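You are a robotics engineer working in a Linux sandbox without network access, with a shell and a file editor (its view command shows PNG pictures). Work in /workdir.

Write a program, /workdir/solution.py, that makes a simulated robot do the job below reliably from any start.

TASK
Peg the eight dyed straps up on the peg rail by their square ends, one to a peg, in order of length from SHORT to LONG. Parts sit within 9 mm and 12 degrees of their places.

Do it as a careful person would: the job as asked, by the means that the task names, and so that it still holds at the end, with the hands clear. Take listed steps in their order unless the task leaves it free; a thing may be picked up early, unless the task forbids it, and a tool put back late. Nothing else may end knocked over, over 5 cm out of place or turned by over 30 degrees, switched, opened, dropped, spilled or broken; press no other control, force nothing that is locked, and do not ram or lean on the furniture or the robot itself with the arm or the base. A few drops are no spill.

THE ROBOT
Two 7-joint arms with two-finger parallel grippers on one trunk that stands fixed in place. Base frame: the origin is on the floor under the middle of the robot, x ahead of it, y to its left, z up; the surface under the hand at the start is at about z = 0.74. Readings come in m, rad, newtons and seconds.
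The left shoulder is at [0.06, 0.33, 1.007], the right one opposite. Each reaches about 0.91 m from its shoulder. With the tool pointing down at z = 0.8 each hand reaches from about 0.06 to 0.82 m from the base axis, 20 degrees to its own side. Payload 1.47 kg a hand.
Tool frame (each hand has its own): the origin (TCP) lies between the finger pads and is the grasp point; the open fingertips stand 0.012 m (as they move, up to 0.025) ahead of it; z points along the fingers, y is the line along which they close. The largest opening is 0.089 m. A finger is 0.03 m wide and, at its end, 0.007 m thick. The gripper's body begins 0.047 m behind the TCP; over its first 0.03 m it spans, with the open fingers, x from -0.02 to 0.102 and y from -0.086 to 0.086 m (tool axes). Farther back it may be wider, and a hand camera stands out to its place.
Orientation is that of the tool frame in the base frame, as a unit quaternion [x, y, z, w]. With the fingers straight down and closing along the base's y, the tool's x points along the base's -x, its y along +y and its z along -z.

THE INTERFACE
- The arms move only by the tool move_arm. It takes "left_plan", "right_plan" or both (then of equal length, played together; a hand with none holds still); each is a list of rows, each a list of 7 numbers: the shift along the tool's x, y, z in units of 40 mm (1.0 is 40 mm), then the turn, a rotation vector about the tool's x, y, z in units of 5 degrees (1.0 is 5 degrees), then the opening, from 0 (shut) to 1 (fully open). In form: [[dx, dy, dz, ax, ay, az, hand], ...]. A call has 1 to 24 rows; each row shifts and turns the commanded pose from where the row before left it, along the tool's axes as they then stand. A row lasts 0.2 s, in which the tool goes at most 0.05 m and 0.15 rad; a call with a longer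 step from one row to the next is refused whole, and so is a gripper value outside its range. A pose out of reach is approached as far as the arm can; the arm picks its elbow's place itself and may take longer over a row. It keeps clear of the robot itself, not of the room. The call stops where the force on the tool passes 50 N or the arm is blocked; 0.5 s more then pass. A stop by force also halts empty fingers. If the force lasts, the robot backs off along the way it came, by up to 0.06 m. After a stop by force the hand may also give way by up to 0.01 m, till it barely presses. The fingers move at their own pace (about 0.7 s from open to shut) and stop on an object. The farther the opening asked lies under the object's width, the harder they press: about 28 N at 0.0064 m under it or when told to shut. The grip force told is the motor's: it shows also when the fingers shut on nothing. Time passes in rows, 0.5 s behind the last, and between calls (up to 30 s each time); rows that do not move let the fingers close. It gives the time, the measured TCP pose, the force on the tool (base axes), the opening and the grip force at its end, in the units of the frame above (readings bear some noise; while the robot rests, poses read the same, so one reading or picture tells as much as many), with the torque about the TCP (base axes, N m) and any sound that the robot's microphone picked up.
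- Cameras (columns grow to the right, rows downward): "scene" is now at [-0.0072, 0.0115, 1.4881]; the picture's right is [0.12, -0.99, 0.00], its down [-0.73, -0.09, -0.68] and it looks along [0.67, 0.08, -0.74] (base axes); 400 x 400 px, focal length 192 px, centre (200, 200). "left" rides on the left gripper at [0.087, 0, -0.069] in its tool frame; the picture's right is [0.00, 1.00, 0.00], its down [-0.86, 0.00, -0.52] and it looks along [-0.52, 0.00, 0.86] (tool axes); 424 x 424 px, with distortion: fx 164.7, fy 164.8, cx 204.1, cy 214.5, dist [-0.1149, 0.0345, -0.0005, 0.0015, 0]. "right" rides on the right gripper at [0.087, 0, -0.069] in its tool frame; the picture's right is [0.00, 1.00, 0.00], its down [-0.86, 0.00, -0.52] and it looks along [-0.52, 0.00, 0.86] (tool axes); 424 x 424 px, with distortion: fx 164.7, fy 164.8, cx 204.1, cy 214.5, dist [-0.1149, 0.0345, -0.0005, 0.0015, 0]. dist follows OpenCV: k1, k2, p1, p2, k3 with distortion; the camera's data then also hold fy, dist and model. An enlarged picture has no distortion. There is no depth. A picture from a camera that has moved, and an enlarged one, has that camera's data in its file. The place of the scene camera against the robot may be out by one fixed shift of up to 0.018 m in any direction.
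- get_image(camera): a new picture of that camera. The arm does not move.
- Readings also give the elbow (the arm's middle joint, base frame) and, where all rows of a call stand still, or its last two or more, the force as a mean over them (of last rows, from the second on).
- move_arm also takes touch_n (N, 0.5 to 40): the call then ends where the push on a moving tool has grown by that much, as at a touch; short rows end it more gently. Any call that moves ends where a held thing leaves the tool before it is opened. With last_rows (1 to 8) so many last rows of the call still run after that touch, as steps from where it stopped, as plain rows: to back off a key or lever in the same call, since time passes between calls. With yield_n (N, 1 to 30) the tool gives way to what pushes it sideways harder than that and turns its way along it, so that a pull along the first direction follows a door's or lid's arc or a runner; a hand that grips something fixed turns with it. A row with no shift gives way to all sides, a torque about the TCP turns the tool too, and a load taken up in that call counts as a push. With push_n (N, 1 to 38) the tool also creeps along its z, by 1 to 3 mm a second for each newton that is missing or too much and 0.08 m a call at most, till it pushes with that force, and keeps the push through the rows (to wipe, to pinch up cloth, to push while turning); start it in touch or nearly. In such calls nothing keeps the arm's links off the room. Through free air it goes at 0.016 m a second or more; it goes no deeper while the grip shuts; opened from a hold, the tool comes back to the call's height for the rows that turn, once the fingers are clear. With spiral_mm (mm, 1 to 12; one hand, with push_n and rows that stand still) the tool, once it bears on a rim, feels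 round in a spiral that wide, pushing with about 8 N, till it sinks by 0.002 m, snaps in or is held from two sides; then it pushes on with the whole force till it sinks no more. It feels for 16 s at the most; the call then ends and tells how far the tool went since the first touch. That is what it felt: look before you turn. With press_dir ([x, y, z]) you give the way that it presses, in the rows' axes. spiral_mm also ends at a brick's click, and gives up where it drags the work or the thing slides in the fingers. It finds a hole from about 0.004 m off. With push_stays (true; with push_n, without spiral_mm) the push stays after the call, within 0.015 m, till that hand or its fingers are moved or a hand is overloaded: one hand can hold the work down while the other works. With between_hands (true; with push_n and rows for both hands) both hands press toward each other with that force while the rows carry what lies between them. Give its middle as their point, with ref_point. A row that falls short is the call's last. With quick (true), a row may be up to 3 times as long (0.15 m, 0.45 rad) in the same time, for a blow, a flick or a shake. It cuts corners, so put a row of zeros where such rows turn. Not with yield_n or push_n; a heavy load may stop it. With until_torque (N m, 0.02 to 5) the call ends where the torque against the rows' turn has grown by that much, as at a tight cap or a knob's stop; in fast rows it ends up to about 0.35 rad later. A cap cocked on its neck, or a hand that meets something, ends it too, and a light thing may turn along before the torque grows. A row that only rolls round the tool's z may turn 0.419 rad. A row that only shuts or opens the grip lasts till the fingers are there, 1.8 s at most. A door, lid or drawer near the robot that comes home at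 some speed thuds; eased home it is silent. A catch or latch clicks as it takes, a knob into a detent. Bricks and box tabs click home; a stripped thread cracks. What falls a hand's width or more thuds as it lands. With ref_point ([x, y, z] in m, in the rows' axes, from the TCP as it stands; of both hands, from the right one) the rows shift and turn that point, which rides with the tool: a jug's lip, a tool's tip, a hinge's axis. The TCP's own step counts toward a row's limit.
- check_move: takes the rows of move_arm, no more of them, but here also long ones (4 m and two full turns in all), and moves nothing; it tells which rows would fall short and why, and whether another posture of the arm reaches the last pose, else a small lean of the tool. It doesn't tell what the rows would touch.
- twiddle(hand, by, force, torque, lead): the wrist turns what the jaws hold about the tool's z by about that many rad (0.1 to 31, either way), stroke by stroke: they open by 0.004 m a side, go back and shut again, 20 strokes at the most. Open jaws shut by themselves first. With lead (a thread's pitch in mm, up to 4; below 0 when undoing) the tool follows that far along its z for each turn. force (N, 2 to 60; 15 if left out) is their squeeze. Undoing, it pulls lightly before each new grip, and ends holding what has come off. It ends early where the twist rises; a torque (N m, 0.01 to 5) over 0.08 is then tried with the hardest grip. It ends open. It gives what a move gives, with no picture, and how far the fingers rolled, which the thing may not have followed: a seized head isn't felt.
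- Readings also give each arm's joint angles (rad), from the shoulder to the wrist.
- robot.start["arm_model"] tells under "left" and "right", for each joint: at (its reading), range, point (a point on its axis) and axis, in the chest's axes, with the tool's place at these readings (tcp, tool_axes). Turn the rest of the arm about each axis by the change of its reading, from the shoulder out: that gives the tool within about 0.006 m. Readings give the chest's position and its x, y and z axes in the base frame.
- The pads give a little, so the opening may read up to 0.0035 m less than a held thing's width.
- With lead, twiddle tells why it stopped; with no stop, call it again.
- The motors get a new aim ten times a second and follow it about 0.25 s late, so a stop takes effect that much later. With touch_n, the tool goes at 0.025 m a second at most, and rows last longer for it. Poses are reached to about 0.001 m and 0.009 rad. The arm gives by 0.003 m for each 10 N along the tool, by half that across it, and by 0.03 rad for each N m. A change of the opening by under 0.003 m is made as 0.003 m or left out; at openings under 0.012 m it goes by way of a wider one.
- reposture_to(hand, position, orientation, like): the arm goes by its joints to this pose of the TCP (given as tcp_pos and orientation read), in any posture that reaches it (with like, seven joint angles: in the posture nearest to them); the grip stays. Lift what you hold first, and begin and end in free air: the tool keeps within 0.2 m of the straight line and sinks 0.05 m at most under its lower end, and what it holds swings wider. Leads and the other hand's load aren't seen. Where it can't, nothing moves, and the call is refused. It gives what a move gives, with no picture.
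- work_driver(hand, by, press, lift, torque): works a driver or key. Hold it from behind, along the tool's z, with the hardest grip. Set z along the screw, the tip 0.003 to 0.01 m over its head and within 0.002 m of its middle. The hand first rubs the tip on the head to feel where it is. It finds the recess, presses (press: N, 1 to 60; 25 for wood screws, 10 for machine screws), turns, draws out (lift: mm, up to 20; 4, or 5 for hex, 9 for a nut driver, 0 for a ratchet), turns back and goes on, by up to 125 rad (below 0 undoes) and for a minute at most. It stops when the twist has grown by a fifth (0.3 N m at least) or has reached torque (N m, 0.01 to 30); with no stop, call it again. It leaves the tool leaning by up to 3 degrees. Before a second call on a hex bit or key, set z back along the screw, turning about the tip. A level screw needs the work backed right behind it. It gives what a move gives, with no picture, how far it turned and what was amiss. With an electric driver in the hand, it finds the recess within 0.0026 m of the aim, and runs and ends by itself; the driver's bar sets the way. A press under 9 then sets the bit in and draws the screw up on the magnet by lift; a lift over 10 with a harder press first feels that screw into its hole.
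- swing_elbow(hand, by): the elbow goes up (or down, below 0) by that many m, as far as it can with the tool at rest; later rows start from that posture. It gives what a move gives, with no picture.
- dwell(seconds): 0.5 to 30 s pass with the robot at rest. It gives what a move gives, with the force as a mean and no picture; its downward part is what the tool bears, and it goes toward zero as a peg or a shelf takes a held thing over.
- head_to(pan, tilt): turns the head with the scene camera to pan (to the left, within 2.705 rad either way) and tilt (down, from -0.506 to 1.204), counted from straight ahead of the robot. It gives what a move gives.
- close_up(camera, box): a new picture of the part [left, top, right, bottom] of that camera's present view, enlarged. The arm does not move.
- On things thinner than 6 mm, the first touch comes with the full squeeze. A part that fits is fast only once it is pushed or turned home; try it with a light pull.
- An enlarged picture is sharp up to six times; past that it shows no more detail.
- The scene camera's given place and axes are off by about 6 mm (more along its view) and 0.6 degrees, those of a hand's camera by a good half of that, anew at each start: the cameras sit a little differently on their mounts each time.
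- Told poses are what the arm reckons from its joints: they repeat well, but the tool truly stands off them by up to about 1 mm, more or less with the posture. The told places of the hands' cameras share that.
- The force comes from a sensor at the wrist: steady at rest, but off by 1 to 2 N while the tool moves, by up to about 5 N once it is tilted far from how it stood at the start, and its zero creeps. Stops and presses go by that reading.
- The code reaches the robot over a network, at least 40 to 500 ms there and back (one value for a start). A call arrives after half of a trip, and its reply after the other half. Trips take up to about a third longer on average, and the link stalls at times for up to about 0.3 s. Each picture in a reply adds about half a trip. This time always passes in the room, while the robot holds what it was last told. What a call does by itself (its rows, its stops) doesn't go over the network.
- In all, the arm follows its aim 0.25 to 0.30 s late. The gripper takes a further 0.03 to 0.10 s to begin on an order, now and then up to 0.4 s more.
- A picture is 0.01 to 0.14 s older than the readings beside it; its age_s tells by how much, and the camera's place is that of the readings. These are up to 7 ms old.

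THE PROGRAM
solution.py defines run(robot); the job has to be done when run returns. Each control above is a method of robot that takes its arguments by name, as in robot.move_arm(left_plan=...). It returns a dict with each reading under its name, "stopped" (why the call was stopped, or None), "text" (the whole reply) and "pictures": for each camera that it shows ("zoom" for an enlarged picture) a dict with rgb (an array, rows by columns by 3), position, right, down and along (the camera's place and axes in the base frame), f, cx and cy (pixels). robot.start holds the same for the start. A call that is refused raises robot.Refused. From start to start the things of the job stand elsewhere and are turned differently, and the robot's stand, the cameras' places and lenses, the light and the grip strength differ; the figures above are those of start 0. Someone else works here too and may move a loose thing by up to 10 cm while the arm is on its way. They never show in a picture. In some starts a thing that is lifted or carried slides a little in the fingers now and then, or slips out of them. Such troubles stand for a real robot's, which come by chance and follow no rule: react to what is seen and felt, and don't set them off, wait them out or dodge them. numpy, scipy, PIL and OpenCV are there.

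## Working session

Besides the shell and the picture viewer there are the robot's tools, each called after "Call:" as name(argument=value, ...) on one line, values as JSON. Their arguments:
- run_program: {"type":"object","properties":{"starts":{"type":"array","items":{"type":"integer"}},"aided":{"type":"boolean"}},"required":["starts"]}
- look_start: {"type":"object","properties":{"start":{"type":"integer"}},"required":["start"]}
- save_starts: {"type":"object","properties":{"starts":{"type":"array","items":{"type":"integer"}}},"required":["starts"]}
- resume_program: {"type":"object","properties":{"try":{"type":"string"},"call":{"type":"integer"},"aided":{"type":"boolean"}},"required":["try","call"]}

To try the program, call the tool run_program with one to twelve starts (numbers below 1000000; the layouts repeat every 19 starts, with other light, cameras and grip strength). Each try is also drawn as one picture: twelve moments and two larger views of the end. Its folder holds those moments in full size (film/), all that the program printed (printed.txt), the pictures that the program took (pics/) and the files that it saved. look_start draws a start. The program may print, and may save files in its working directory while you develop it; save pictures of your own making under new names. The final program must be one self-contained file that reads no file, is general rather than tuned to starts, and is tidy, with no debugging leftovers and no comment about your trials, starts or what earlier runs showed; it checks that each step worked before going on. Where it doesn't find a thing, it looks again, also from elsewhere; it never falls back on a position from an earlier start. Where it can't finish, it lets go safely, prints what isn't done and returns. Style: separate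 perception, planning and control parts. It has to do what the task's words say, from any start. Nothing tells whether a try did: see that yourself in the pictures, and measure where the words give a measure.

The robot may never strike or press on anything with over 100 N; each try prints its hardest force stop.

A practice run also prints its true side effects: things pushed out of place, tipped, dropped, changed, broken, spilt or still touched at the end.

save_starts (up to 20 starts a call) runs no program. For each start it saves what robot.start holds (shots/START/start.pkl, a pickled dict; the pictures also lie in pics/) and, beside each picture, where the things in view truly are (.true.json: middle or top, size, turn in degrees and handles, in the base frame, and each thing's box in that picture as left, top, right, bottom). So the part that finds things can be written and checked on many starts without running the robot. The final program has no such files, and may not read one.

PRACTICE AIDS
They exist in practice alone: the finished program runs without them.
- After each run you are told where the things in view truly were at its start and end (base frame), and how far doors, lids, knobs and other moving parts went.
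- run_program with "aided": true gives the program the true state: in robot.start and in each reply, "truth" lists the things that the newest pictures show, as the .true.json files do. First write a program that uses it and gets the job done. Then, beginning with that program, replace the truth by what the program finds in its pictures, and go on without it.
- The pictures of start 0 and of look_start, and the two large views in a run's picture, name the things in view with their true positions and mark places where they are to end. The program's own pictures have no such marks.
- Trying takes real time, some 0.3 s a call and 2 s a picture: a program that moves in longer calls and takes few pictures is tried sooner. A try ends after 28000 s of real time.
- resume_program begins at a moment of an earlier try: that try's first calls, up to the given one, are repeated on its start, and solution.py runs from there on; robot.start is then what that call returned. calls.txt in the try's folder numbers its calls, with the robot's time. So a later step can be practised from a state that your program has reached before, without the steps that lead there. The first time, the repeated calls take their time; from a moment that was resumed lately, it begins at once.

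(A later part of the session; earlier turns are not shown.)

```bash
cd /workdir; cat dev/src/d_ctl*; cat dev/src/e_job*
```

```text
# ======================================================================================== control

STRIDES = (0.9, 0.45, 0.2, 0.2)    # of the joints in one step; the shortest is all but straight
HEAD_TILT = 0.85
TEST_PULL = 0.0035
DRAG_OPENING, DRAG_PRESS = 0.0125, 0.002
TRIES = 16                         # for each strap


class Body:
    """The robot's moves, readings and cameras."""

    def __init__(self, robot):
        self.robot, self.reading = robot, robot.start
        self.arms = {hand: Arm(robot.start, hand) for hand in HANDS}
        self.aim = {hand: self.pose(hand) for hand in HANDS}
        self.opening = {hand: min(self.width(hand), FULL_OPENING) for hand in HANDS}
        self.cameras = {name: View(picture) for name, picture in robot.start["pictures"].items()}
        self.mount = {hand: self.pose(hand).inverse() @ self.cameras[hand].pose for hand in HANDS}
        self.correction = {name: Pose() for name in self.cameras}

    def pose(self, hand):
        return Pose(self.reading[hand + "_tcp_pos"],
                    Rotation.from_quat(self.reading[hand + "_orientation"]).as_matrix())

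    def posture(self, hand):
        return np.array(self.reading[hand + "_joint angles"])

    def force(self, hand):
        return np.array(self.reading[hand + "_contact_force"])

    def width(self, hand):
        return self.reading[hand + "_grip_width"]

    def is_laden(self, hand):
        return self.opening[hand] == 0 and self.width(hand) > STRAP_THICKNESS / 2

    def call(self, control, **arguments):
        try:
            return getattr(self.robot, control)(**arguments)
        except self.robot.Refused as refusal:
            raise Setback(f"{control} was refused: {refusal}") from None

    def rest(self):
        self.reading = self.call("dwell", seconds=0.5)

    def grip(self, hand, opening):
        self.opening[hand] = opening
        row = [0.0] * 6 + [opening / FULL_OPENING]
        self.reading = self.call("move_arm", **{hand + "_plan": [row]})

    def move(self, hand, goal, pace=0.015, touch=None):
        """Move the tool straight, by pace in a row. Tells whether it went all the way."""
        start = self.aim[hand]
        way, turn = goal.p - start.p, start.turn_to(goal)
        count = min(24, int(max(norm(way) / pace, norm(turn) / (4 * pace))) + 1)
        rows = [[*(way @ start.toward(goal, k / count).R / count / 0.04).tolist(),
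                 *(np.degrees(turn) / count / 5).tolist(), self.opening[hand] / FULL_OPENING]
                for k in range(count)]
        guard = {"touch_n": touch} if touch else {}
        laden = self.is_laden(hand)
        self.reading = self.call("move_arm", **{hand + "_plan": rows}, **guard)
        if laden and not self.is_laden(hand):
            self.aim[hand] = self.pose(hand)
            raise Setback("the strap slipped from the fingers")
        if not self.reading["stopped"]:
            self.aim[hand] = goal
            return True
        share = (self.pose(hand).p - start.p) @ way / max(way @ way, 1e-9)
        on_line = touch and norm(way) > 0.005
        self.aim[hand] = start.toward(goal, share) if on_line else self.pose(hand)
        return False

    def shift(self, hand, by, **how):
        return self.move(hand, self.aim[hand].moved(by), **how)

    def glide(self, hand, poses, **how):
        for pose in poses:
            if not self.move(hand, pose, **how):
                raise Setback(f"the {hand} hand was stopped: {self.reading['stopped']}")

    def is_in(self, hand, posture):
        postures = np.array([self.posture(hand), posture])
        now, wanted = self.arms[hand].balls(postures, hand_balls(OPENING))[0]
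        return norm(now - wanted).max() < 0.04

    def follow(self, hand, path, stride):
        """Go by the joints through these postures. Tells whether the arm kept to them."""
        for start, end in zip(path, path[1:]):
            for posture in np.linspace(start, end, int(abs(end - start).max() / stride) + 2)[1:]:
                goal = self.arms[hand].pose(posture)
                try:
                    self.reading = self.call(
                        "reposture_to", hand=hand, position=goal.p.tolist(), like=posture.tolist(),
                        orientation=Rotation.from_matrix(goal.R).as_quat().tolist())
                except Setback:
                    if stride > min(STRIDES):
                        return False
                    self.move(hand, goal)
                self.aim[hand] = self.pose(hand) if self.reading["stopped"] else goal
                if self.reading["stopped"]:
                    raise Setback(f"the {hand} arm was stopped: {self.reading['stopped']}")
                if not self.is_in(hand, posture):
                    return False
        return True

    def turn_head(self, pan, tilt):
        self.reading = self.call("head_to", pan=pan, tilt=tilt)
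        self.cameras["scene"] = View(self.call("get_image", camera="scene")["pictures"]["scene"])

    def look(self, name, points, margin=8):
        """An enlarged view that takes in these points, with a margin in pixels."""
        camera = self.cameras[name]
        if name in HANDS:
            camera.pose = self.pose(name) @ self.mount[name]
        told = camera.pose @ self.correction[name].inverse() @ camera.pose.inverse() @ points
        pixels, size = camera.pixels(told).reshape(-1, 2), len(camera.rgb)
        low, high = np.clip([pixels.min(0) - margin, pixels.max(0) + margin], 0, size)
        side = int(max((high - low).max(), size / 6))
        left, top = np.clip((low + high - side) / 2, 0, size - side).astype(int).tolist()
        reply = self.call("close_up", camera=name, box=[left, top, left + side, top + side])
        return View(reply["pictures"]["zoom"], self.correction[name])



class Job:
    """The steps of the job; each checks its outcome and raises Setback where that is amiss."""

    def __init__(self, robot):
        self.body = Body(robot)
        self.rail = None
        self.pegs = range(COUNT)    # from SHORT to LONG
        self.lengths = {}           # by peg: the length of the strap that belongs in it
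        self.lying = {}             # by peg: where that strap was last seen lying
        self.hung = {}              # by peg: the length of the strap in it
        self.slots = {}             # by peg: where its strap lay at first
        self.attempts = [0] * COUNT
        self.setbacks = [0] * COUNT  # in a row

    # ---------------------------------------------------------------------------- getting about

    def space(self, hand, other_posture=None, opening=OPENING, load=None):
        if other_posture is None:
            other_posture = self.body.posture(OTHER[hand])
        obstacles = furniture(self.rail, self.hung, [*self.slots.values(), *self.lying.values()])
        return Space(self.body.arms, hand, other_posture, obstacles, opening, load)

    def travel(self, hand, posture, load=None):
        """Go to a posture by a free way; where the arm strays, plan anew with shorter steps."""
        body = self.body
        space = self.space(hand, None, body.width(hand), load)
        for _ in range(4):
            if pose := space.way_out(body.posture(hand)):
                body.shift(hand, pose.p - space.arm.pose(body.posture(hand)).p, touch=8)
        for stride in STRIDES:
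            path = space.path(body.posture(hand), posture)
            if path and body.follow(hand, path, stride):
                return
        raise Setback(f"no free way for the {hand} arm")

    def reach(self, hand, poses, load=None):
        """Go to the first of these poses in the easiest posture to go on through the others.
        Tells whether there is one."""
        postures, _, cost = self.space(hand).postures(poses)
        if len(postures):
            cost += 0.5 * norm(postures - self.body.posture(hand))
            self.travel(hand, postures[cost.argmin()], load)
        return len(postures) > 0

    def park(self, *hands):
        for hand in hands:
            if not self.body.is_in(hand, PARK):
                self.travel(hand, PARK)

    def rehearse(self, hand, poses):
        """The posture that these straight moves would end in, or None if they are not free."""
        posture = self.body.posture(hand)
        last, cost = self.space(hand).trace(posture[None], [self.body.pose(hand)] + poses)
        return last[0] if np.isfinite(cost[0]) else None

    # ---------------------------------------------------------------------------------- looking

    def sight_rail(self):
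        """Find the rail with the head's camera."""
        body = self.body
        for pan, nod in product((0, 0.35, -0.35), (0, -0.25)):
            body.turn_head(pan, HEAD_TILT + nod)
            ahead = turned(z=pan) @ [(0.55 - nod, y, 1.03) for y in (0.42, -0.42)]
            rail = find_rail(body.look("scene", ahead))
            if rail:
                ends = [rail.peg(-1.8), rail.peg(COUNT + 0.8)]
                self.rail = fit_rail([body.look("scene", ends, 3)], rail)
            if self.rail:
                return
        raise Setback("the peg rail was not found")

    def measure_rail(self):
        """Look at the rail from close by with each hand: this places it, sets the cameras right
        and shows which end is SHORT."""
        body, rough = self.body, self.rail
        for ahead, above, inset in ((-0.1, 0.055, 0), (-0.12, 0.08, 0.5), (-0.09, 0.04, -0.5)):
            views = {}
            for hand in HANDS:
                peg = (COUNT - 1) / 2 - SIDE[hand] * (2 - inset)
                pose = Pose(rough.peg(peg, (ahead, above)), (rough.pose @ turned(y=2.1)).R)
                if not self.reach(hand, [pose]):
                    continue
                tool, body.correction[hand] = body.pose(hand), Pose()
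                fingers = tool @ [(0.015, 0.035, 0.025), (0.015, -0.035, 0.025), (-0.015, 0, -0.02)]
                correction = mount_correction(body.look(hand, fingers, 5), tool, body.width(hand))
                if correction:
                    body.correction[hand] = correction
                    views[hand] = body.look(hand, [rough.peg(peg + SIDE[hand] * inward)
                                                   for inward in (-3.1 - inset, 1.3)])
                self.park(hand)
            rail = fit_rail(views.values(), rough) if len(views) == len(HANDS) else None
            short = rail and sum(SIDE[hand] * read_sign(views[hand], rail, SIDE[hand])
                                 for hand in HANDS)
            if rail and abs(short) > 0.2:
                self.rail, self.pegs = rail, range(COUNT)[::1 if short > 0 else -1]
                error = (rail.pose.p - rough.pose.p) @ body.cameras["scene"].pose.R
                body.correction["scene"] = Pose(error)
                return
        raise Setback("the pegs and their signs were not made out")

    def scan_table(self, camera, aheads, lefts):
        """The straps that a camera shows on the table, in tiles between these lines."""
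        height = TABLE + REST_HEIGHT + STRAP_THICKNESS
        under_rail = np.r_[self.rail.pose.p[:2], height]
        tiles = [[under_rail + self.rail.shift(x, y) for x, y in product(xs, ys)]
                 for xs, ys in product(zip(aheads, aheads[1:]), zip(lefts, lefts[1:]))]
        views = [self.body.look(camera, tile, 2) for tile in tiles]
        span = max(np.ptp(aheads), np.ptp(lefts)) + 0.2
        view = overhead(views, np.mean(tiles, (0, 1)), span)
        hung = [view.on_level(view.pixels(Strap(self.rail.seat(peg), length).at([0.85])), height)
                for peg, length in self.hung.items()]
        straps = [strap for strap in find_straps(view, height, LEVEL)
                  if self.rail.depth(strap.at(0.5)) < max(aheads)
                  and not any(map(strap.covers, hung))]
        lowered = [levelled(view, strap, 0) for strap in straps]
        return [low if self.has_fallen(low) else strap for strap, low in zip(straps, lowered)]

    def has_fallen(self, strap):
        """Whether a strap lies on the table behind the rest."""
        return any(behind_rest(slot, strap) > -0.01 for slot in self.slots.values())

    def scans(self):
        """The straps seen on the table, from one viewpoint after another."""
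        yield self.scan_table("scene", (-0.34, 0.12), (-0.3, 0, 0.3))
        yield self.scan_table("scene", (0.2, -0.1, -0.4), (-0.55, -0.18, 0.18, 0.55))
        for hand in HANDS:
            over = self.rail.pose @ turned(y=2.75).moved([-0.16, 0.1 * SIDE[hand], 0.03])
            if self.reach(hand, [over]):
                straps = self.scan_table(hand, (0.15, -0.1, -0.33), (-0.33, 0, 0.33))
                self.park(hand)
                yield straps

    def survey(self):
        """With the arms out of the way, see which straps hang and where the others lie."""
        rail = self.rail
        self.park(*HANDS)
        if any(self.attempts):
            view = self.body.look("scene", [rail.peg(-1), rail.peg(COUNT, (0, 0.03)),
                                            rail.peg(COUNT / 2, (0, -0.25))], 3)
            self.hung = {peg: length for peg, length in self.lengths.items()
                         if self.attempts[peg] and hangs(view, Strap(rail.seat(peg), length))}
        self.lying, straps = {}, []
        for seen in self.scans() if len(self.hung) < COUNT else ():
            straps = seen + [strap for strap in straps
                             if not any(other.covers(strap.at([0.5])) for other in seen)]
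            self.lengths = self.lengths or rank(straps, self.pegs)
            self.lying = assign(straps, {peg: length for peg, length in self.lengths.items()
                                         if peg not in self.hung})
            if len(self.lying) + len(self.hung) == COUNT:
                break
        self.slots = self.lying | self.slots

    def see_lying(self, hand, expected):
        """How a strap lies, from close by; if need be, looking between wide open fingers."""
        body = self.body
        strap = find_lying(body.look(hand, expected.at([-0.2, 1.2]), 20), expected)
        if strap is None:
            body.grip(hand, FULL_OPENING)
            strap = find_lying(body.look(hand, expected.at([-0.4, 1.4]), 40), expected)
            body.grip(hand, OPENING)
        if strap is None:
            raise Setback("the strap no longer lies where it was seen")
        return strap

    def see_held(self, hand, held):
        """How the strap sits in the hand now, in the tool's frame."""
        tool = self.body.pose(hand)
        expected = replace(held, pose=tool @ held.pose)
        view = self.body.look(hand, expected.at([-0.15, 1.15]), 15)
        seen = find_held(view, tool, expected) if self.body.is_laden(hand) else None
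        if seen is None:
            raise Setback("the strap is not seen in the hand")
        return replace(held, pose=tool.inverse() @ seen.pose)

    # --------------------------------------------------------------------------------- handling

    def straddle(self, hand, strap, grasp):
        """Lower the open fingers on either side of the strap. Where they land on something, try
        farther along it, and at last make do with their tips. Gives the moves that fetch it."""
        body = self.body
        for short, choice in product((0.006, 0.013), [grasp] + grasp.nearby(strap)):
            moves = fetch_moves(self.rail, strap, choice.on(strap))
            if self.rehearse(hand, moves[1:]) is None:
                continue
            body.glide(hand, moves[1:2])
            if not body.move(hand, moves[2], touch=4):
                body.shift(hand, 0.0005 * UP)
            if norm(body.pose(hand).p - moves[2].p) < short:
                return moves
            body.glide(hand, moves[1:2])
        raise Setback("no room for the hand at the strap")

    def pick(self, hand, strap, moves):
        """Take the strap by its edges and lift it clear. Gives the strap in the tool's frame."""
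        body = self.body
        try:
            body.grip(hand, 0)
            if abs(body.width(hand) - STRAP_WIDTH) > 0.004:
                raise Setback("the fingers missed the strap's edges")
            held = centred(replace(strap, pose=body.pose(hand).inverse() @ strap.pose))
            body.glide(hand, moves[3:])
        except Setback:
            self.put_down(hand, moves)
            raise
        return held

    def put_down(self, hand, moves):
        """Fetch backward: lay down whatever the hand holds, and take the hand away."""
        body = self.body
        if body.is_laden(hand):
            body.move(hand, moves[3])
            body.move(hand, moves[2], touch=4)
        body.grip(hand, OPENING)
        body.glide(hand, moves[1::-1])

    def let_go(self):
        """As a last resort, lower what a hand still holds until it touches, and release it."""
        body = self.body
        for hand in filter(body.is_laden, HANDS):
            here = body.pose(hand)
            body.shift(hand, (TABLE - here.p[2]) * UP, touch=4)
            body.grip(hand, OPENING)
            body.move(hand, here)

    def open_peg(self, hand, near):
        """Feel for the peg's tail and press it in; a stretched arm presses on by swinging.
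        Gives how much farther off than expected the peg was felt."""
        body, rail = self.body, self.rail
        body.glide(hand, [near])
        if body.shift(hand, rail.shift(PRESS_GAP + 0.009), touch=3, pace=0.002):
            raise Setback("the peg's tail was not felt")
        touched = rail.depth(body.pose(hand).p)
        step = rail.shift(PRESS_STROKE)
        for _ in range(5):
            body.shift(hand, step, touch=22)
            missing = PRESS_TRAVEL - (rail.depth(body.pose(hand).p) - touched)
            if missing < 0.001 or norm(body.force(hand)) > 25:
                break
            step = rail.shift(min(missing + 0.001, 0.004))
            if body.posture(hand)[3] < STRETCHED:
                reach = body.pose(hand).p - body.arms[hand].points[0]
                step[1] = -step[0] * reach[0] / reach[1]
        if missing > 0.003:
            raise Setback("the peg did not open")
        return touched - rail.depth(near.p) - PRESS_GAP - TOUCH_OVERRUN

    def insert(self, hand, moves, presses):
        """Raise the strap into the peg while the other hand holds that open, and let it shut.
        Where the strap's end meets a jaw, it is tried a little nearer and a little farther."""
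        body, helper = self.body, OTHER[hand]
        try:
            felt = np.clip(self.open_peg(helper, presses[1]), -0.004, 0.004)
            for offset in (0, -0.004, 0.004, -0.008, 0.008):
                under, *inside = (pose.moved(self.rail.shift(felt + offset)) for pose in moves[2:5])
                body.glide(hand, [under])
                free = body.force(hand)[2]
                if all(body.move(hand, pose, touch=6) and body.force(hand)[2] > free - 2.5
                       for pose in inside):
                    return
                body.glide(hand, [under])
            raise Setback("the strap did not go into the peg")
        finally:
            body.glide(helper, presses[1::-1], pace=0.008)

    def try_hold(self, hand, held, peg):
        """Make sure that the peg resists a light pull and that the strap sits well in it."""
        body = self.body
        body.rest()
        slack = body.force(hand)
        body.shift(hand, -TEST_PULL * UP)
        resistance = (body.force(hand) - slack)[2]
        body.shift(hand, TEST_PULL * UP)
        if resistance < 1:
            raise Setback("the peg does not hold the strap")
        middle = body.pose(hand) @ self.see_held(hand, held).at(0.5)
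        if norm(middle - replace(held, pose=self.rail.seat(peg)).at(0.5)) > 0.007:
            raise Setback("the strap does not sit well in the peg")

    def hang(self, hand, held, peg):
        """From before the peg: get the strap pegged up, let it go and withdraw."""
        body, rail, helper = self.body, self.rail, OTHER[hand]
        held = self.see_held(hand, held)
        moves = hang_moves(rail, peg, held)
        seated = self.rehearse(hand, moves[:5])
        press = seated is not None and plan_press(self.space(helper, seated, 0), rail, peg, helper)
        if not press:
            raise Setback("no room for both hands at the peg")
        presses, posture = press
        body.grip(helper, 0)
        self.travel(helper, posture)
        try:
            body.glide(hand, moves[1:2])
            held = self.see_held(hand, held)
            moves = hang_moves(rail, peg, held)
            body.glide(hand, moves[2:3])
            self.insert(hand, moves, presses)
            self.try_hold(hand, held, peg)
        except Setback:
            body.glide(hand, moves[2::-1], pace=0.008)
            raise
        body.grip(hand, OPENING)
        body.glide(hand, moves[5:])
        self.hung[peg] = held.length
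        del self.lying[peg]
        pegged = replace(held, pose=rail.seat(peg))
        if not hangs(body.look(hand, pegged.at([-0.3, 1.15]), 15), pegged):
            raise Setback("the strap is not seen in its peg")

    def spaces(self):
        return {hand: self.space(hand, PARK) for hand in HANDS}

    def begin(self, hand, posture, opening):
        self.park(OTHER[hand])
        self.body.grip(hand, opening)
        self.travel(hand, posture)

    def drag(self, peg):
        """Draw a fallen strap over the table, to where it is easier to take."""
        body, strap = self.body, self.lying[peg]
        others = [other for other in self.lying.values() if other is not strap]
        plan = plan_drag(self.spaces(), self.rail, strap, self.slots[peg], others)
        if plan is None:
            raise Setback("the strap lies out of reach")
        hand, posture, (_, over, down, dragged, *away) = plan
        self.begin(hand, posture, DRAG_OPENING)
        body.glide(hand, [over])
        if body.move(hand, down.moved(-0.003 * UP), touch=3, pace=0.003):
            raise Setback("the strap was not felt")
        height = body.aim[hand].p[2] - down.p[2] - DRAG_PRESS
        for pose in (down, dragged):
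            body.move(hand, pose.moved(height * UP), touch=12)
        body.glide(hand, away)

    def approach(self, peg):
        """Bring a hand to a peg's strap, planning anew if that turns out to lie otherwise; after
        setbacks, by later plans. Gives the plan, or None if the strap cannot be taken there."""
        body = self.body
        if self.setbacks[peg] % 3 == 2 and self.has_fallen(self.lying[peg]):
            return None
        for _ in range(3):
            expected = self.lying[peg]
            carries = plan_carries(self.spaces(), {hand: body.posture(hand) for hand in HANDS},
                                   self.rail, expected, peg, self.slots[peg])
            *_, carry = None, *islice(carries, self.setbacks[peg] // 2 + 1)
            if carry is None:
                break
            self.begin(carry.hand, carry.posture, OPENING)
            self.lying[peg] = self.see_lying(carry.hand, expected)
            if norm(self.lying[peg].at([0, 1]) - expected.at([0, 1])).max() < 0.012:
                break
        return carry

    def bring(self, peg, carry):
        """Fetch a peg's strap, and hang it up or lay it ready for that. If that goes wrong, the
        strap is laid where it was taken."""
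        body, hand = self.body, carry.hand
        moves = self.straddle(hand, self.lying[peg], carry.grasp)
        held = self.pick(hand, self.lying[peg], moves)
        lifted = body.posture(hand)
        hanging = hang_moves(self.rail, peg, held)
        laying = fetch_moves(self.rail, self.slots[peg], held.pose.inverse())
        try:
            if carry.to_peg and suits_peg(held) and self.reach(hand, hanging, held):
                self.hang(hand, held, peg)
            elif self.reach(hand, laying[::-1], held):
                body.glide(hand, laying[4:5])
                self.put_down(hand, laying)
                self.lying[peg] = self.slots[peg]
            else:
                raise Setback("no room to carry the strap")
        except Setback:
            self.park(OTHER[hand])
            body.rest()
            if body.is_laden(hand):
                self.travel(hand, lifted, held)
                body.glide(hand, moves[4:5])
                self.put_down(hand, moves)
            raise

    def work(self):
        """The whole job. A strap that keeps giving trouble is left until the others hang."""
        for hand in HANDS:
            self.body.grip(hand, OPENING)
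        self.park(*HANDS)
        self.sight_rail()
        self.measure_rail()
        self.survey()
        while waiting := [peg for peg in self.pegs
                          if peg in self.lying and self.attempts[peg] < TRIES]:
            peg = min(waiting, key=lambda peg: self.setbacks[peg] // 4 + self.attempts[peg] // 8)
            self.attempts[peg] += 1
            try:
                if carry := self.approach(peg):
                    self.bring(peg, carry)
                else:
                    self.drag(peg)
                self.setbacks[peg] = 0
            except Setback as setback:
                print(f"Peg {peg + 1}: {setback}; looking again.")
                self.setbacks[peg] += 1
                self.let_go()
            if self.setbacks[peg] or carry is None or len(waiting) == 1:
                self.survey()


def run(robot):
    job = Job(robot)
    try:
        job.work()
    except Setback as setback:
        print(f"Cannot go on: {setback}.")
    empty = [peg + 1 for peg in range(COUNT) if peg not in job.hung]
    print(f"Not done: no strap hangs in pegs {empty}, counted from the left." if empty
          else "All straps hang in their pegs, from SHORT to LONG.")
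```

```bash
cd /workdir; ls -d */ ; ls tries 2>/dev/null | tail -8; cat dev/tv.py; cat dev/log1.py; cat dev/fault1.py; cat dev/an.sh
```

```text
dev/
pics/
runs/
shots/
start0/
import sys,re,glob
d=glob.glob('/workdir/runs/'+sys.argv[1])[0]; pegs=sys.argv[2:]; on=False; out=''
for i,l in enumerate(open(d+'/trace.txt')):
    l=l.rstrip()
    if l.startswith('===== approach'):
        on=not pegs or l.split()[-1] in pegs
        if on: out+=f'\n[{i+1}] P{l.split()[-1]}'
    elif not on: continue
    elif l.startswith('> find_lying'):
        r=[]
        for m in re.finditer(r'S\((\[.*?\]) d(\[.*?\]) L([\d.]+)\)',l):
            import math; p=eval(m[1]); dd=eval(m[2]); L=float(m[3]); r.append('(%.0f,%.0f,%.0f th%.0f%s L%.0f)'%(*[a+b*L/2 for a,b in zip(p,dd)],math.degrees(math.atan2(-dd[1],-dd[0])),' s%.2f'%dd[2] if dd[2] else '',L))
        out+=f' #{pic}'+(r[0] if r[0]!=last else '')+'>'+(r[1] if len(r)>1 else 'None'); last=r[-1]
    elif l.startswith('pic'): pic=l.split()[1]
    elif l.startswith('> approach'): out+=' {'+l.split('-> ')[1].replace('rev=False','').replace('rev=True','R').replace('peg=False','').replace('peg=True','P').strip()+'}'
    elif re.match('SETBACK (bring|drag|approach)',l): out+=' !'+l[8:52]
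    elif re.match('> (bring|drag)',l): out+=' '+l.split()[1]+' OK'
    if l.startswith('===== approach'): last=None
print(out)

import pickle,traceback,time
_out=open('trace.txt','w'); LOG=[]
def note(*a): _out.write(' '.join(map(str,a))+'\n'); _out.flush()
_call=Body.call
def call(self,control,**k):
    try: r=_call(self,control,**k)
    except Setback as e: note('REFUSED',e,k); raise
    if control=='close_up':
        fn=[f.name for f in traceback.extract_stack() if f.name not in('wrapped','<listcomp>')][-3]
        LOG.append(dict(tag=(fn,),cam=k['camera'],box=k['box'],pic=r['pictures']['zoom'],truth=r.get('truth'),cor=self.correction[k['camera']].p,reading={a:b for a,b in self.reading.items() if a not in('pictures','truth','text')}))
        note('pic',len(LOG)-1,fn,k['camera'])
    h=k.get('hand') or ('left' if 'left_plan' in k else 'right' if 'right_plan' in k else None)
    if h: note(f"t{r['time']:.1f}",control[:4],h[0],r[h+'_tcp_pos'],'F',r[h+'_contact_force'],'w',r[h+'_grip_width'],'dq %.2f'%abs(np.array(k['like'])-r[h+'_joint angles']).max() if 'like' in k else '',(r['stopped'] or '')[:150],*[f'SOUND {v}' for a,v in r.items() if 'sound' in a and v])
    return r
Body.call=call
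def fmt(x):
    if isinstance(x,Strap): return f'S({(x.pose.p*1000).round(1).tolist()} d{x.pose.R[:,0].round(3).tolist()} L{x.length*1000:.1f})'
    if isinstance(x,Carry): return f'{x.hand} {x.grasp.station:.3f} {np.degrees(x.grasp.lean):.0f} rev={x.grasp.reverse} peg={x.to_peg}'
    if isinstance(x,Rail): return f'Rail({x.pose.p.round(4).tolist()} {np.degrees(x.pose.R[1,0]):.2f})'
    if isinstance(x,Pose): return str(x.p.round(4).tolist())
    if isinstance(x,(list,tuple)) and x and isinstance(x[0],Strap): return '\n     '+'\n     '.join(map(fmt,x))
    if isinstance(x,(float,np.floating)): return f'{x:.4f}'
    return str(x) if isinstance(x,(str,int,bool,np.bool_,type(None))) else '_'
def wrap(f,name):
    def wrapped(*a,**k):
        if name in('approach','survey','put_down','drag'): note('=====',name,*map(fmt,a))
        try: r=f(*a,**k)
        except Setback as e: note('SETBACK',name,e); raise
        note('>',name,*[fmt(x) for x in a if fmt(x)!='_'],'->',fmt(r)); return r
    return wrapped
for n in 'fit_rail mount_correction read_sign find_lying find_held hangs'.split(): globals()[n]=wrap(globals()[n],n)
for n in 'bring survey scan_table open_peg approach put_down drag'.split(): setattr(Job,n,wrap(getattr(Job,n),n))
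_follow=Body.follow
def follow(s,*a):
    r=_follow(s,*a)
    if not r: note('STRAYED',a[0],a[2],s.posture(a[0]).tolist())
    return r
Body.follow=follow
_run=run
def run(robot):
    try: _run(robot)
    finally: note('cpu',time.process_time()); pickle.dump(LOG,open('log.pkl','wb'))


_ap=Job.approach; _pick=Job.pick; _hang=Job.hang; _tr=Job.travel; _ins=Job.insert
def approach(s,peg):
    s.fault=FAULTS.pop(peg,('',))
    if s.fault[0]=='moved': s.lying[peg]=replace(s.lying[peg],pose=s.lying[peg].pose.moved(s.fault[1]))
    return _ap(s,peg)
def insert(s,h,moves,presses):
    if s.fault[0]=='under':
        a=s.body.aim[h]; s.body.move(h,Pose(a.p,(turned(x=s.fault[1],y=s.fault[2])@a).R)); drop(s,h); raise Setback('fault')
    return _ins(s,h,moves,presses)
def drop(s,h): note('FAULT drop'); s.fault=('',); s.body.grip(h,0.026); s.body.rest(); s.body.grip(h,0)
def pick(s,c,strap,moves):
    h=c
    if s.fault[0]=='slide':
        d=Pose([s.fault[1],0,0.013])@turned(y=np.radians(s.fault[2]))@Pose([0,0,-0.013]); note('FAULT',s.fault)
        r=_pick(s,c,strap,moves); note('true',fmt(r)); return replace(r,pose=d@r.pose)
    r=_pick(s,c,strap,moves)
    if s.fault[0]=='lift': drop(s,h); raise Setback('fault')
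    return r
def travel(s,h,q,load=None):
    if load and s.fault[0]=='mid':
        _tr(s,h,(q+s.body.posture(h))/2,load); drop(s,h); raise Setback('fault')
    return _tr(s,h,q,load)
def hang(s,h,held,peg):
    if s.fault[0]=='stage': drop(s,h)
    return _hang(s,h,held,peg)
Job.approach,Job.pick,Job.hang,Job.travel,Job.insert=approach,pick,hang,travel,insert
#!/bin/bash
for d in /workdir/runs/$1*; do echo "$(basename $d) hung $(grep -c '> bring' $d/trace.txt) felt $(grep '> open_peg' $d/trace.txt | awk '{printf "%.1f ",$NF*1000}') $(grep -E 'SETBACK|REFUSED|STRAYED|SOUND' $d/trace.txt | cut -c1-110 | tr '\n' ';')"; done
```

```bash
cd /workdir; python3 dev/tv.py '034*6668' | cut -c1-260; d=$(ls -d runs/034*6668); sed -n 770,830p $d/trace.txt | cut -c1-220; cat dev/t9.py
```

```text
[39] P0 #8(359,-125,760 th-6 L110)>(359,-125,760 th-5 L110) {right 0.047 0  P} !bring fault
[95] P0 #14(597,254,742 th94 L110)>(585,258,754 th83 s0.20 L111) #15>(585,258,753 th83 s0.21 L110) {left 0.020 0 R} bring OK
[126] P0 #16(359,-125,760 th-6 L110)>(360,-126,760 th-6 L110) {right 0.047 0  P} bring OK
[174] P1 #21(379,82,760 th-6 L124)>(379,83,760 th-5 L125) {right 0.054 0  P} bring OK
[222] P2 #26(350,-229,760 th-6 L140)>(349,-229,760 th-5 L140) {right 0.062 0  P} !bring fault
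[283] P2 {None} drag OK
[313] P2 #35(557,-39,742 th-27 L140)>(558,-38,742 th-27 L139) {left 0.062 20} bring OK
[336] P2 #36(350,-229,760 th-5 L140)>(352,-230,760 th-5 L140) {right 0.062 0  P} bring OK
[382] P3 #41(369,-22,760 th-6 L155)>(369,-22,760 th-5 L155) {right 0.069 0  P} !bring the strap is not seen in the hand
[462] P3 #53(296,-14,760 th-5 L155)>(295,-14,761 th-5 s0.04 L154) {left 0.069 0  P} bring OK
[526] P4 #58(243,120,760 th14 L169)>(243,121,760 th15 L170) {right 0.077 0  P} !bring the strap is not seen in the hand
[582] P4 #69(426,-96,760 th-166 L169)>None #70>(431,-101,742 th-166 L170) #71>(431,-101,742 th-166 L170) {right 0.077 0  P} bring OK
[636] P5 #76(332,-176,760 th-175 L186)>None #77>(325,-175,760 th-175 L184) {left 0.085 0  P} !bring fault
[718] P5 {None} drag OK
[765] P5 #102(541,-76,742 th-138 L186)>(542,-75,742 th-138 L185) {left 0.020 0 R} bring OK
[791] P5 #103(354,-177,760 th-6 L186)>(355,-178,760 th-6 L184) {left 0.085 0  P} bring OK
[830] P5 #104(354,-177,760 th-6 L186)>(354,-178,760 th-6 L184) {left 0.085 0  P} bring OK
[864] P5 #105(354,-177,760 th-6 L186)>(355,-178,760 th-6 L184) {left 0.085 0  P} bring OK
[898] P5 #106(354,-177,760 th-6 L186)>(356,-178,760 th-6 L184) {left 0.085 0  P} bring OK
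[932] P5 #107(354,-177,760 th-6 L186)>(354,-177,760 th-6 L184) {left 0.085 0  P} bring OK
[966] P6 #108(271,18,760 th11 L199)>(270,18,760 th11 L199) {left 0.092 0  P} bring OK
[1010] P7 #113(294,-84,760 th12 L215)>(294,-83,760 th12 L215) {left 0.100 0  P} !bring fault
pic 102 see_lying left
> find_lying S([471.4, -137.4, 741.5] d[0.748, 0.663, 0.0] L185.5) -> S([473.2, -136.0, 741.5] d[0.748, 0.663, 0.0] L184.7)
> approach 5 -> left 0.020 0 rev=True peg=False
t901.5 move l [0.4882, -0.1224, 0.7888] F [-0.8, 0.2, 0.5] w 0.0359  
t903.2 move l [0.4883, -0.1232, 0.7649] F [-0.8, -0.2, 0.2] w 0.0359  
t904.6 move l [0.4883, -0.1233, 0.7653] F [-0.3, -0.2, 2.7] w 0.0187  
t905.7 move l [0.4882, -0.1232, 0.7888] F [-0.1, -0.4, 0.2] w 0.0187  
t907.8 move l [0.3975, -0.1223, 0.7886] F [0.1, 0.2, 0.3] w 0.0187  
t909.3 move l [0.3974, -0.1222, 0.8493] F [-0.3, 0.0, -0.1] w 0.0187  
t911.2 repo l [0.4125, -0.1403, 0.8527] F [-0.1, -0.7, 0.3] w 0.0187 dq 0.01 
t912.9 repo l [0.4228, -0.1598, 0.8589] F [-0.4, 0.0, 0.0] w 0.0187 dq 0.01 
t914.6 repo l [0.4276, -0.1844, 0.8684] F [0.0, -0.1, 0.2] w 0.0187 dq 0.01 
t916.1 move l [0.4268, -0.1843, 0.8088] F [0.0, -0.2, 0.6] w 0.0187  
===== put_down _ left _
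t917.1 move l [0.4269, -0.1842, 0.8083] F [0.1, 0.0, 0.0] w 0.0187  
t918.8 move l [0.4269, -0.1842, 0.7837] F [0.0, -0.1, 0.3] w 0.0187  
t919.9 move l [0.4268, -0.1842, 0.7834] F [0.0, -0.1, 0.4] w 0.0359  
t921.1 move l [0.4266, -0.1838, 0.8081] F [0.1, -0.1, 0.3] w 0.0359  
t922.4 move l [0.4266, -0.1839, 0.8529] F [-0.4, 0.2, 0.1] w 0.0359  
> put_down left -> None
> bring 5 left 0.020 0 rev=True peg=False -> None
===== approach _ 5
t924.2 move l [0.4267, -0.184, 0.8533] F [-0.2, 0.4, 0.2] w 0.0359  
t926.8 repo l [0.4392, -0.1654, 0.836] F [-0.7, 0.1, 0.0] w 0.0359 dq 0.05 
t928.6 repo l [0.4326, -0.1626, 0.8303] F [-0.5, 0.6, 0.2] w 0.0359 dq 0.01 
t930.4 repo l [0.4043, -0.1729, 0.8358] F [-0.4, 0.7, 0.2] w 0.0359 dq 0.01 
t932.3 repo l [0.3533, -0.1853, 0.8479] F [-0.6, 1.2, 1.2] w 0.0359 dq 0.01 
t934.1 repo l [0.3615, -0.1476, 0.88] F [-0.2, 0.4, 0.4] w 0.0359 dq 0.03 
t935.9 repo l [0.3619, -0.1779, 0.8428] F [-0.2, 0.2, -0.2] w 0.0359 dq 0.07 
pic 103 see_lying left
> find_lying S([446.5, -186.1, 759.5] d[-0.995, 0.097, 0.0] L185.5) -> S([446.8, -187.0, 759.5] d[-0.995, 0.097, 0.0] L184.4)
> approach 5 -> left 0.085 0 rev=False peg=True
t937.9 move l [0.3624, -0.1782, 0.797] F [0.1, 0.0, 0.3] w 0.0359  
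t939.6 move l [0.3626, -0.1787, 0.782] F [-0.4, 0.2, 0.8] w 0.0359  stopped in row 2 (left hand): the force on the tool changed by as much as was asked; the commanded pose now lies on the row's line, as far along as th
t940.5 move l [0.3626, -0.1787, 0.7821] F [-0.5, 0.2, 0.4] w 0.0359  
t941.6 move l [0.3626, -0.1784, 0.7973] F [-0.1, -0.2, 0.5] w 0.0359  
t942.8 move l [0.3802, -0.1806, 0.7973] F [-0.2, 0.1, 0.4] w 0.0359  
t944.5 move l [0.3798, -0.18, 0.782] F [0.5, -0.1, 1.4] w 0.0359  stopped in row 2 (left hand): the force on the tool changed by as much as was asked; the commanded pose now lies on the row's line, as far along as th
t945.4 move l [0.3798, -0.18, 0.782] F [0.1, 0.1, 0.7] w 0.0359  
t946.6 move l [0.3802, -0.1803, 0.797] F [-0.2, 0.0, -0.2] w 0.0359  
t947.9 move l [0.3446, -0.1762, 0.7978] F [-0.3, -0.1, 0.0] w 0.0359  
t949.7 move l [0.3441, -0.1771, 0.7822] F [-0.1, 0.3, 0.3] w 0.0359  stopped in row 2 (left hand): the force on the tool changed by as much as was asked; the commanded pose now lies on the row's line, as far along as th
t950.6 move l [0.3441, -0.177, 0.7823] F [0.1, 0.2, 0.1] w 0.0359  
t951.5 move l [0.3448, -0.1766, 0.7968] F [-0.4, 0.2, 0.3] w 0.0359  
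t953.0 move l [0.398, -0.1825, 0.7975] F [-0.1, 0.0, 0.3] w 0.0359  
t954.8 move l [0.3979, -0.1825, 0.7721] F [0.1, -0.3, 0.1] w 0.0359  
t956.1 move l [0.398, -0.1822, 0.7719] F [0.0, -0.3, 0.1] w 0.0187  
t957.2 move l [0.3981, -0.1819, 0.7972] F [-0.1, 0.1, 0.2] w 0.0187  
t958.1 move l [0.398, -0.182, 0.7971] F [0.0, 0.0, 0.1] w 0.0187  
t959.8 move l [0.3975, -0.182, 0.8579] F [0.1, -0.1, 0.4] w 0.0187  
t960.8 repo l [0.3977, -0.1814, 0.8567] F [-0.2, 0.1, 0.5] w 0.0187 dq 0.06 
t962.3 move l [0.3981, -0.1816, 0.7972] F [-0.4, 0.1, 0.1] w 0.0187  
===== put_down _ left _
t963.2 move l [0.398, -0.1814, 0.797] F [-0.4, 0.2, 0.1] w 0.0187  
t964.9 move l [0.3978, -0.1811, 0.7718] F [-0.1, 0.3, 0.3] w 0.0187  
t966.0 move l [0.3978, -0.1811, 0.7718] F [-0.1, 0.3, 0.3] w 0.0356  
t967.1 move l [0.3976, -0.181, 0.7968] F [0.0, 0.2, 0.4] w 0.0356  
t968.5 move l [0.3977, -0.1813, 0.8424] F [-0.1, 0.0, -0.1] w 0.0356  
> put_down left -> None
> bring 5 left 0.085 0 rev=False peg=True -> None
===== approach _ 5
from t7 import *
import os
rng=np.random.default_rng(int(sys.argv[1]))
for n in range(int(sys.argv[2])):
    s=rng.integers(19); k=rng.integers(8)
    st=pickle.load(open(f'/workdir/shots/{s}/start.pkl','rb')); arms={h:Arm(st,h) for h in HANDS}
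    rail,S=layout(s); hung={i:S[i].length for i in range(k)}; L=S[k].length
    th=rng.uniform(-2,2); d=np.array([np.cos(th),np.sin(th),0]); pt=np.r_[rail.peg(k)[:2]+[rng.uniform(-0.07,0.03),rng.uniform(-0.03,0.03)],0.7415]
    strap=Strap(Pose(pt+L*d,np.column_stack([-d,np.cross(-d,UP),-UP])),L)
    if abs(strap.pose.p[1]-rail.pose.p[1])>0.235 and rail.depth(strap.pose.p)<0.06: continue
    ob=furniture(rail,hung,S); t0=time.time()
    C=list(plan_carries({h:Space(arms,h,PARK,ob) for h in HANDS},{h:PARK for h in HANDS},rail,strap,k,S[k]))
    print(s,'X%.2f'%rail.pose.p[0],k,'th%.0f'%np.degrees(th),'d%.3f'%rail.depth(pt),len(C),[f'{c.hand[0]} {c.grasp.station:.3f} {np.degrees(c.grasp.lean):.0f} {"R"*c.grasp.reverse}{"P"*c.to_peg}' for c in C[:3]],'t%.0f'%(time.time()-t0),flush=True)
```

```bash
cd /workdir; python3 dev/tv.py '034*2859' | cut -c1-260; d=$(ls -d runs/034*2859); n=$(grep -n '50 N\|passed\|over' $d/trace.txt | head -5); echo "$n" | cut -c1-300
```

```text
[53] P0 #14(522,-31,760 th5 L110)>(523,-28,760 th4 L110) {right 0.047 0  P} !bring fault
[125] P0 #26(668,374,742 th117 L110)>None #27>None !approach the strap no longer lies where it w
[171] P0 {None} drag OK
[217] P0 #46(659,375,742 th114 L110)>None #47>(658,372,745 th103 s0.13 L116) #48>(656,373,747 th102 s0.17 L112) {left 0.020 0 R} bring OK
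[252] P0 #49(522,-31,760 th5 L110)>(523,-30,760 th5 L110) {right 0.047 0  P} bring OK
[302] P1 #54(504,177,760 th4 L124)>(506,180,760 th4 L125) {right 0.054 0  P} bring OK
[348] P2 #59(531,-135,760 th5 L140)>(531,-131,760 th4 L140) {right 0.062 0  P} !bring fault
[406] P2 #65(743,124,742 th-8 L140)>None #66>(748,126,742 th-8 L143) {left 0.110 34 R} bring OK
[436] P2 #67(531,-134,760 th5 L140)>(529,-134,760 th4 L140) {right 0.062 0  P} bring OK
[486] P3 #72(513,73,760 th5 L154)>(515,76,760 th4 L155) {right 0.069 0  P} bring OK
[532] P4 #77(500,229,760 th4 L169)>(502,232,760 th4 L170) {right 0.076 8  P} !bring the strap is not seen in the hand
[575] P4 #82(668,56,742 th71 L169)>(669,56,742 th70 L169) {right 0.139 34 R} !bring the fingers missed the strap's edges
[610] P4 {None} drag OK
[640] P4 #89(689,51,742 th53 L169)>None #90>None !approach the strap no longer lies where it w
[668] P4 #94(689,51,742 th53 L169)>None #95>None !approach the strap no longer lies where it w
[696] P4 {None} drag OK
[726] P4 #102(703,17,742 th16 L169)>(703,18,742 th16 L165) {left 0.139 20} !bring the fingers missed the strap's edges
[760] P4 {None} drag OK
[790] P5 #109(526,-83,760 th5 L185)>(526,-81,760 th5 L184) {left 0.085 0  P} !bring fault
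[859] P5 #121(767,-74,742 th-3 L185)>(771,-73,742 th-3 L189) {left 0.155 34 R} bring OK
[884] P5 #122(526,-83,760 th5 L185)>(523,-84,760 th4 L184) {left 0.085 0  P} bring OK
[932] P6 #127(509,125,760 th5 L198)>(509,127,760 th5 L198) {left 0.091 0  P} bring OK
[978] P7 #132(516,19,760 th11 L215)>(517,21,760 th11 L214) {left 0.099 0  P} !bring fault
[1046] P7 #138(483,9,760 th13 L215)>(483,11,760 th13 L214) {left 0.099 0  P} bring OK
[1074] P7 #139(517,21,760 th5 L215)>(520,21,760 th6 L214) {left 0.099 0  P} bring OK
[1116] P4 #144(682,56,742 th28 L169)>None #145>(682,56,742 th28 L165) {left 0.139 20} !bring the fingers missed the strap's edges
[1157] P4 #149(667,85,742 th33 L169)>None #150>(668,85,742 th33 L165) {left 0.139 20} bring OK
[1202] P4 #154(501,227,760 th4 L169)>(504,229,760 th4 L170) {right 0.076 0  P} bring OK
736:t852.3 move l [0.6397, -0.0005, 0.7708] F [-0.3, 0.4, 1.8] w 0.0  stopped in row 1 (left hand): the force on the tool passed its limit at 50 N (the readings are from after the stop); the commanded pose is now the mea
```

```bash
cd /workdir; d=$(ls -d runs/034*2859); sed -n '580,592p;729,740p;1120,1135p;1162,1178p;1048,1074p' $d/trace.txt | cut -c1-200; cat dev/showlog.py
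```

```text
pic 82 see_lying right
> find_lying S([695.9, 135.3, 741.5] d[-0.326, -0.945, 0.0] L168.6) -> S([698.1, 135.3, 741.5] d[-0.339, -0.941, 0.0] L169.2)
> approach 4 -> right 0.139 34 rev=True peg=False
t706.1 move r [0.6444, -0.012, 0.7931] F [-0.5, -0.3, -0.1] w 0.0359  
t707.9 move r [0.6449, -0.012, 0.769] F [-0.5, -0.5, 1.9] w 0.0359  
t709.1 move r [0.6455, -0.013, 0.7714] F [0.1, -0.8, 5.1] w 0.0  
===== put_down _ right _
t711.2 move r [0.6451, -0.0132, 0.7716] F [-0.2, -0.1, 0.3] w 0.0359  
t712.4 move r [0.645, -0.0122, 0.7929] F [-0.4, -0.4, -0.1] w 0.0359  
t714.6 move r [0.5613, -0.013, 0.8377] F [0.2, -0.2, -0.4] w 0.0359  
> put_down right -> None
SETBACK bring the fingers missed the strap's edges
===== survey _
t844.9 repo l [0.5616, -0.0016, 0.8374] F [0.0, -0.3, -1.0] w 0.0359 dq 0.02 
pic 102 see_lying left
> find_lying S([783.7, 40.5, 741.5] d[-0.959, -0.283, 0.0] L168.6) -> S([781.8, 41.2, 741.5] d[-0.959, -0.283, 0.0] L165.2)
> approach 4 -> left 0.139 20 rev=False peg=False
t847.9 move l [0.6402, -0.0004, 0.7933] F [0.2, 0.0, -0.6] w 0.0359  
t850.0 move l [0.6402, -0.0002, 0.7686] F [0.6, -0.4, 0.3] w 0.0359  stopped in row 2 (left hand): the force on the tool changed by as much as was asked; the commanded pose now lies on the row's line,
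t851.1 move l [0.64, -0.0001, 0.7685] F [0.2, -0.2, -0.1] w 0.0359  
t852.3 move l [0.6397, -0.0005, 0.7708] F [-0.3, 0.4, 1.8] w 0.0  stopped in row 1 (left hand): the force on the tool passed its limit at 50 N (the readings are from after the stop); the commanded pos
===== put_down _ left _
t853.7 move l [0.6397, -0.0017, 0.771] F [0.2, -0.6, 2.1] w 0.0359  
t855.1 move l [0.6393, -0.0009, 0.7929] F [-0.1, -0.3, -0.7] w 0.0359  
t857.5 move l [0.5616, -0.0013, 0.8383] F [0.0, -0.2, -0.7] w 0.0359  
t1224.2 repo l [0.4198, 0.2729, 1.003] F [0.3, 1.2, -0.6] w 0.0355 dq 0.02 
t1226.1 repo l [0.4531, 0.1562, 0.8455] F [0.0, 1.1, -0.7] w 0.0355 dq 0.04 
t1228.0 repo l [0.4913, 0.0114, 0.8423] F [0.1, 1.2, -0.5] w 0.0355 dq 0.05 
pic 138 see_lying left
> find_lying S([587.6, 33.1, 759.5] d[-0.975, -0.222, 0.0] L214.9) -> S([587.1, 35.1, 759.5] d[-0.975, -0.223, 0.0] L213.7)
> approach 7 -> left 0.099 0 rev=False peg=True
t1230.3 move l [0.4903, 0.0129, 0.797] F [0.1, 0.9, -0.6] w 0.0355  
t1232.2 move l [0.491, 0.0129, 0.7828] F [-0.2, 1.4, 1.8] w 0.0355  stopped in row 2 (left hand): the force on the tool changed by as much as was asked; the commanded pose now lies on the row's line, 
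t1233.2 move l [0.4908, 0.0128, 0.7828] F [0.1, 1.1, -0.4] w 0.0355  
t1234.2 move l [0.4905, 0.0138, 0.7965] F [0.4, 1.0, -0.7] w 0.0355  
t1235.4 move l [0.5074, 0.0171, 0.7973] F [0.2, 0.9, -0.6] w 0.0355  
t1237.2 move l [0.5077, 0.0171, 0.7722] F [-0.1, 1.0, -0.5] w 0.0355  
t1238.5 move l [0.5078, 0.0171, 0.7724] F [-0.1, 1.0, -0.5] w 0.0187  
t1239.7 move l [0.5076, 0.0171, 0.7972] F [0.1, 1.0, -0.7] w 0.0187  
t1240.7 move l [0.5076, 0.0169, 0.7974] F [0.0, 1.0, -0.7] w 0.0187  
t1242.5 move l [0.5074, 0.0172, 0.8575] F [-0.1, 0.9, -0.7] w 0.0187  
t1243.8 repo l [0.5405, 0.023, 0.8574] F [-0.2, 0.8, -0.6] w 0.0187 dq 0.03 
t1245.5 move l [0.54, 0.0225, 0.7971] F [-0.3, 0.8, -0.5] w 0.0187  
===== put_down _ left _
t1246.5 move l [0.5436, 0.0232, 0.7973] F [0.1, 0.8, -0.4] w 0.0187  
t1248.2 move l [0.5438, 0.0237, 0.7836] F [0.0, 0.7, -0.4] w 0.0187  stopped in row 2 (left hand): the force on the tool changed by as much as was asked; the commanded pose now lies on the row's line,
t1249.4 move l [0.5437, 0.0236, 0.7836] F [-0.1, 0.9, -0.4] w 0.0355  
t1250.4 move l [0.5432, 0.024, 0.7971] F [0.0, 0.7, -0.6] w 0.0355  
t1252.0 move l [0.5436, 0.0233, 0.8427] F [0.3, 0.5, -0.7] w 0.0355  
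> put_down left -> None
> bring 7 left 0.099 0 rev=False peg=True -> None
===== approach _ 7
t1312.9 repo l [0.5903, -0.0964, 0.8739] F [-0.1, 0.6, -0.2] w 0.0355 dq 0.01 
t1314.5 repo l [0.5711, -0.0323, 0.8764] F [0.2, 0.4, -0.3] w 0.0355 dq 0.01 
t1316.3 repo l [0.5573, 0.0127, 0.8411] F [0.0, 0.8, -0.4] w 0.0355 dq 0.03 
t1318.0 repo l [0.561, 0.0252, 0.8378] F [0.1, 0.5, -0.4] w 0.0355 dq 0.01 
pic 144 see_lying left
> find_lying S([756.6, 95.5, 741.5] d[-0.883, -0.47, 0.0] L168.6) -> None
t1323.9 move l [0.5609, 0.0254, 0.8376] F [0.2, 0.5, -0.5] w 0.0885  
pic 145 see_lying left
> find_lying S([756.6, 95.5, 741.5] d[-0.883, -0.47, 0.0] L168.6) -> S([755.1, 94.6, 741.5] d[-0.885, -0.466, 0.0] L164.9)
t1326.1 move l [0.5609, 0.0254, 0.8376] F [0.1, 0.5, -0.5] w 0.0363  
> approach 4 -> left 0.139 20 rev=False peg=False
t1328.1 move l [0.6237, 0.0252, 0.7922] F [0.0, 0.4, -0.3] w 0.0363  
t1330.0 move l [0.6242, 0.0252, 0.7684] F [0.2, 0.7, 0.7] w 0.0363  
t1331.4 move l [0.6248, 0.0253, 0.7711] F [-0.2, 0.7, 4.3] w 0.0  
===== put_down _ left _
t1332.6 move l [0.6245, 0.0251, 0.7709] F [0.0, 0.2, 3.4] w 0.0359  
> find_lying S([738.2, 130.4, 741.5] d[-0.839, -0.544, 0.0] L168.6) -> None
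t1360.0 move l [0.5609, 0.0497, 0.8376] F [0.1, 0.6, -0.4] w 0.0889  
pic 150 see_lying left
> find_lying S([738.2, 130.4, 741.5] d[-0.839, -0.544, 0.0] L168.6) -> S([737.5, 129.9, 741.5] d[-0.84, -0.542, 0.0] L165.4)
t1362.1 move l [0.5608, 0.0498, 0.8375] F [0.0, 0.6, -0.4] w 0.0363  
> approach 4 -> left 0.139 20 rev=False peg=False
t1364.0 move l [0.6135, 0.0493, 0.7927] F [0.1, 0.6, -0.4] w 0.0363  
t1366.2 move l [0.6131, 0.0495, 0.7685] F [0.3, 0.7, -0.1] w 0.0363  stopped in row 2 (left hand): the force on the tool changed by as much as was asked; the commanded pose now lies on the row's line,
t1367.2 move l [0.613, 0.0495, 0.7685] F [0.2, 0.8, -0.2] w 0.0363  
t1368.6 move l [0.6131, 0.0495, 0.7693] F [0.1, 0.9, 0.2] w 0.0183  
t1370.0 move l [0.6132, 0.0492, 0.7931] F [0.3, 0.6, -0.4] w 0.0183  
t1372.4 move l [0.4957, 0.05, 0.7922] F [0.4, 0.6, -0.5] w 0.0183  
t1374.0 move l [0.4958, 0.0493, 0.8523] F [0.1, 0.9, -0.6] w 0.0183  
t1375.8 repo l [0.436, 0.2234, 0.8722] F [0.2, -0.2, -0.6] w 0.0183 dq 0.02 
t1377.6 move l [0.4363, 0.2236, 0.8123] F [-0.1, 0.4, -0.5] w 0.0183  
===== put_down _ left _
t1378.7 move l [0.4362, 0.2237, 0.8123] F [-0.2, 0.6, -0.6] w 0.0183  
import sys,pickle,numpy as np
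from PIL import Image, ImageDraw
def mont(items,out,cols,S):
    W=Image.new('RGB',(cols*S,((len(items)-1)//cols+1)*S))
    for i,(rgb,t) in enumerate(items):
        im=Image.fromarray(np.clip(rgb,0,255).astype(np.uint8)); k=S/max(im.size); im=im.resize((int(im.size[0]*k),int(im.size[1]*k)),Image.LANCZOS)
        ImageDraw.Draw(im).text((3,3),t,fill=(255,255,0)); W.paste(im,((i%cols)*S,(i//cols)*S))
    W.save(out)
if __name__=='__main__':
    L=pickle.load(open(sys.argv[1]+'/log.pkl','rb')); tags=sys.argv[4:]
    it=[(e['pic']['rgb'],f"{i} {e['tag'][:2]} {e['cam']}") for i,e in enumerate(L) if 'pic' in e and (not tags or e['tag'][0] in tags or str(i) in tags)]
    mont(it,'/tmp/m.png',int(sys.argv[2]),int(sys.argv[3])); print(len(it),it[0][0].shape)
```

```bash
cd /workdir; d=$(ls -d runs/034*2859); python3 dev/showlog.py $d 3 420 82 102 145 150 89 90
```

```text
6 (424, 424, 3)
```

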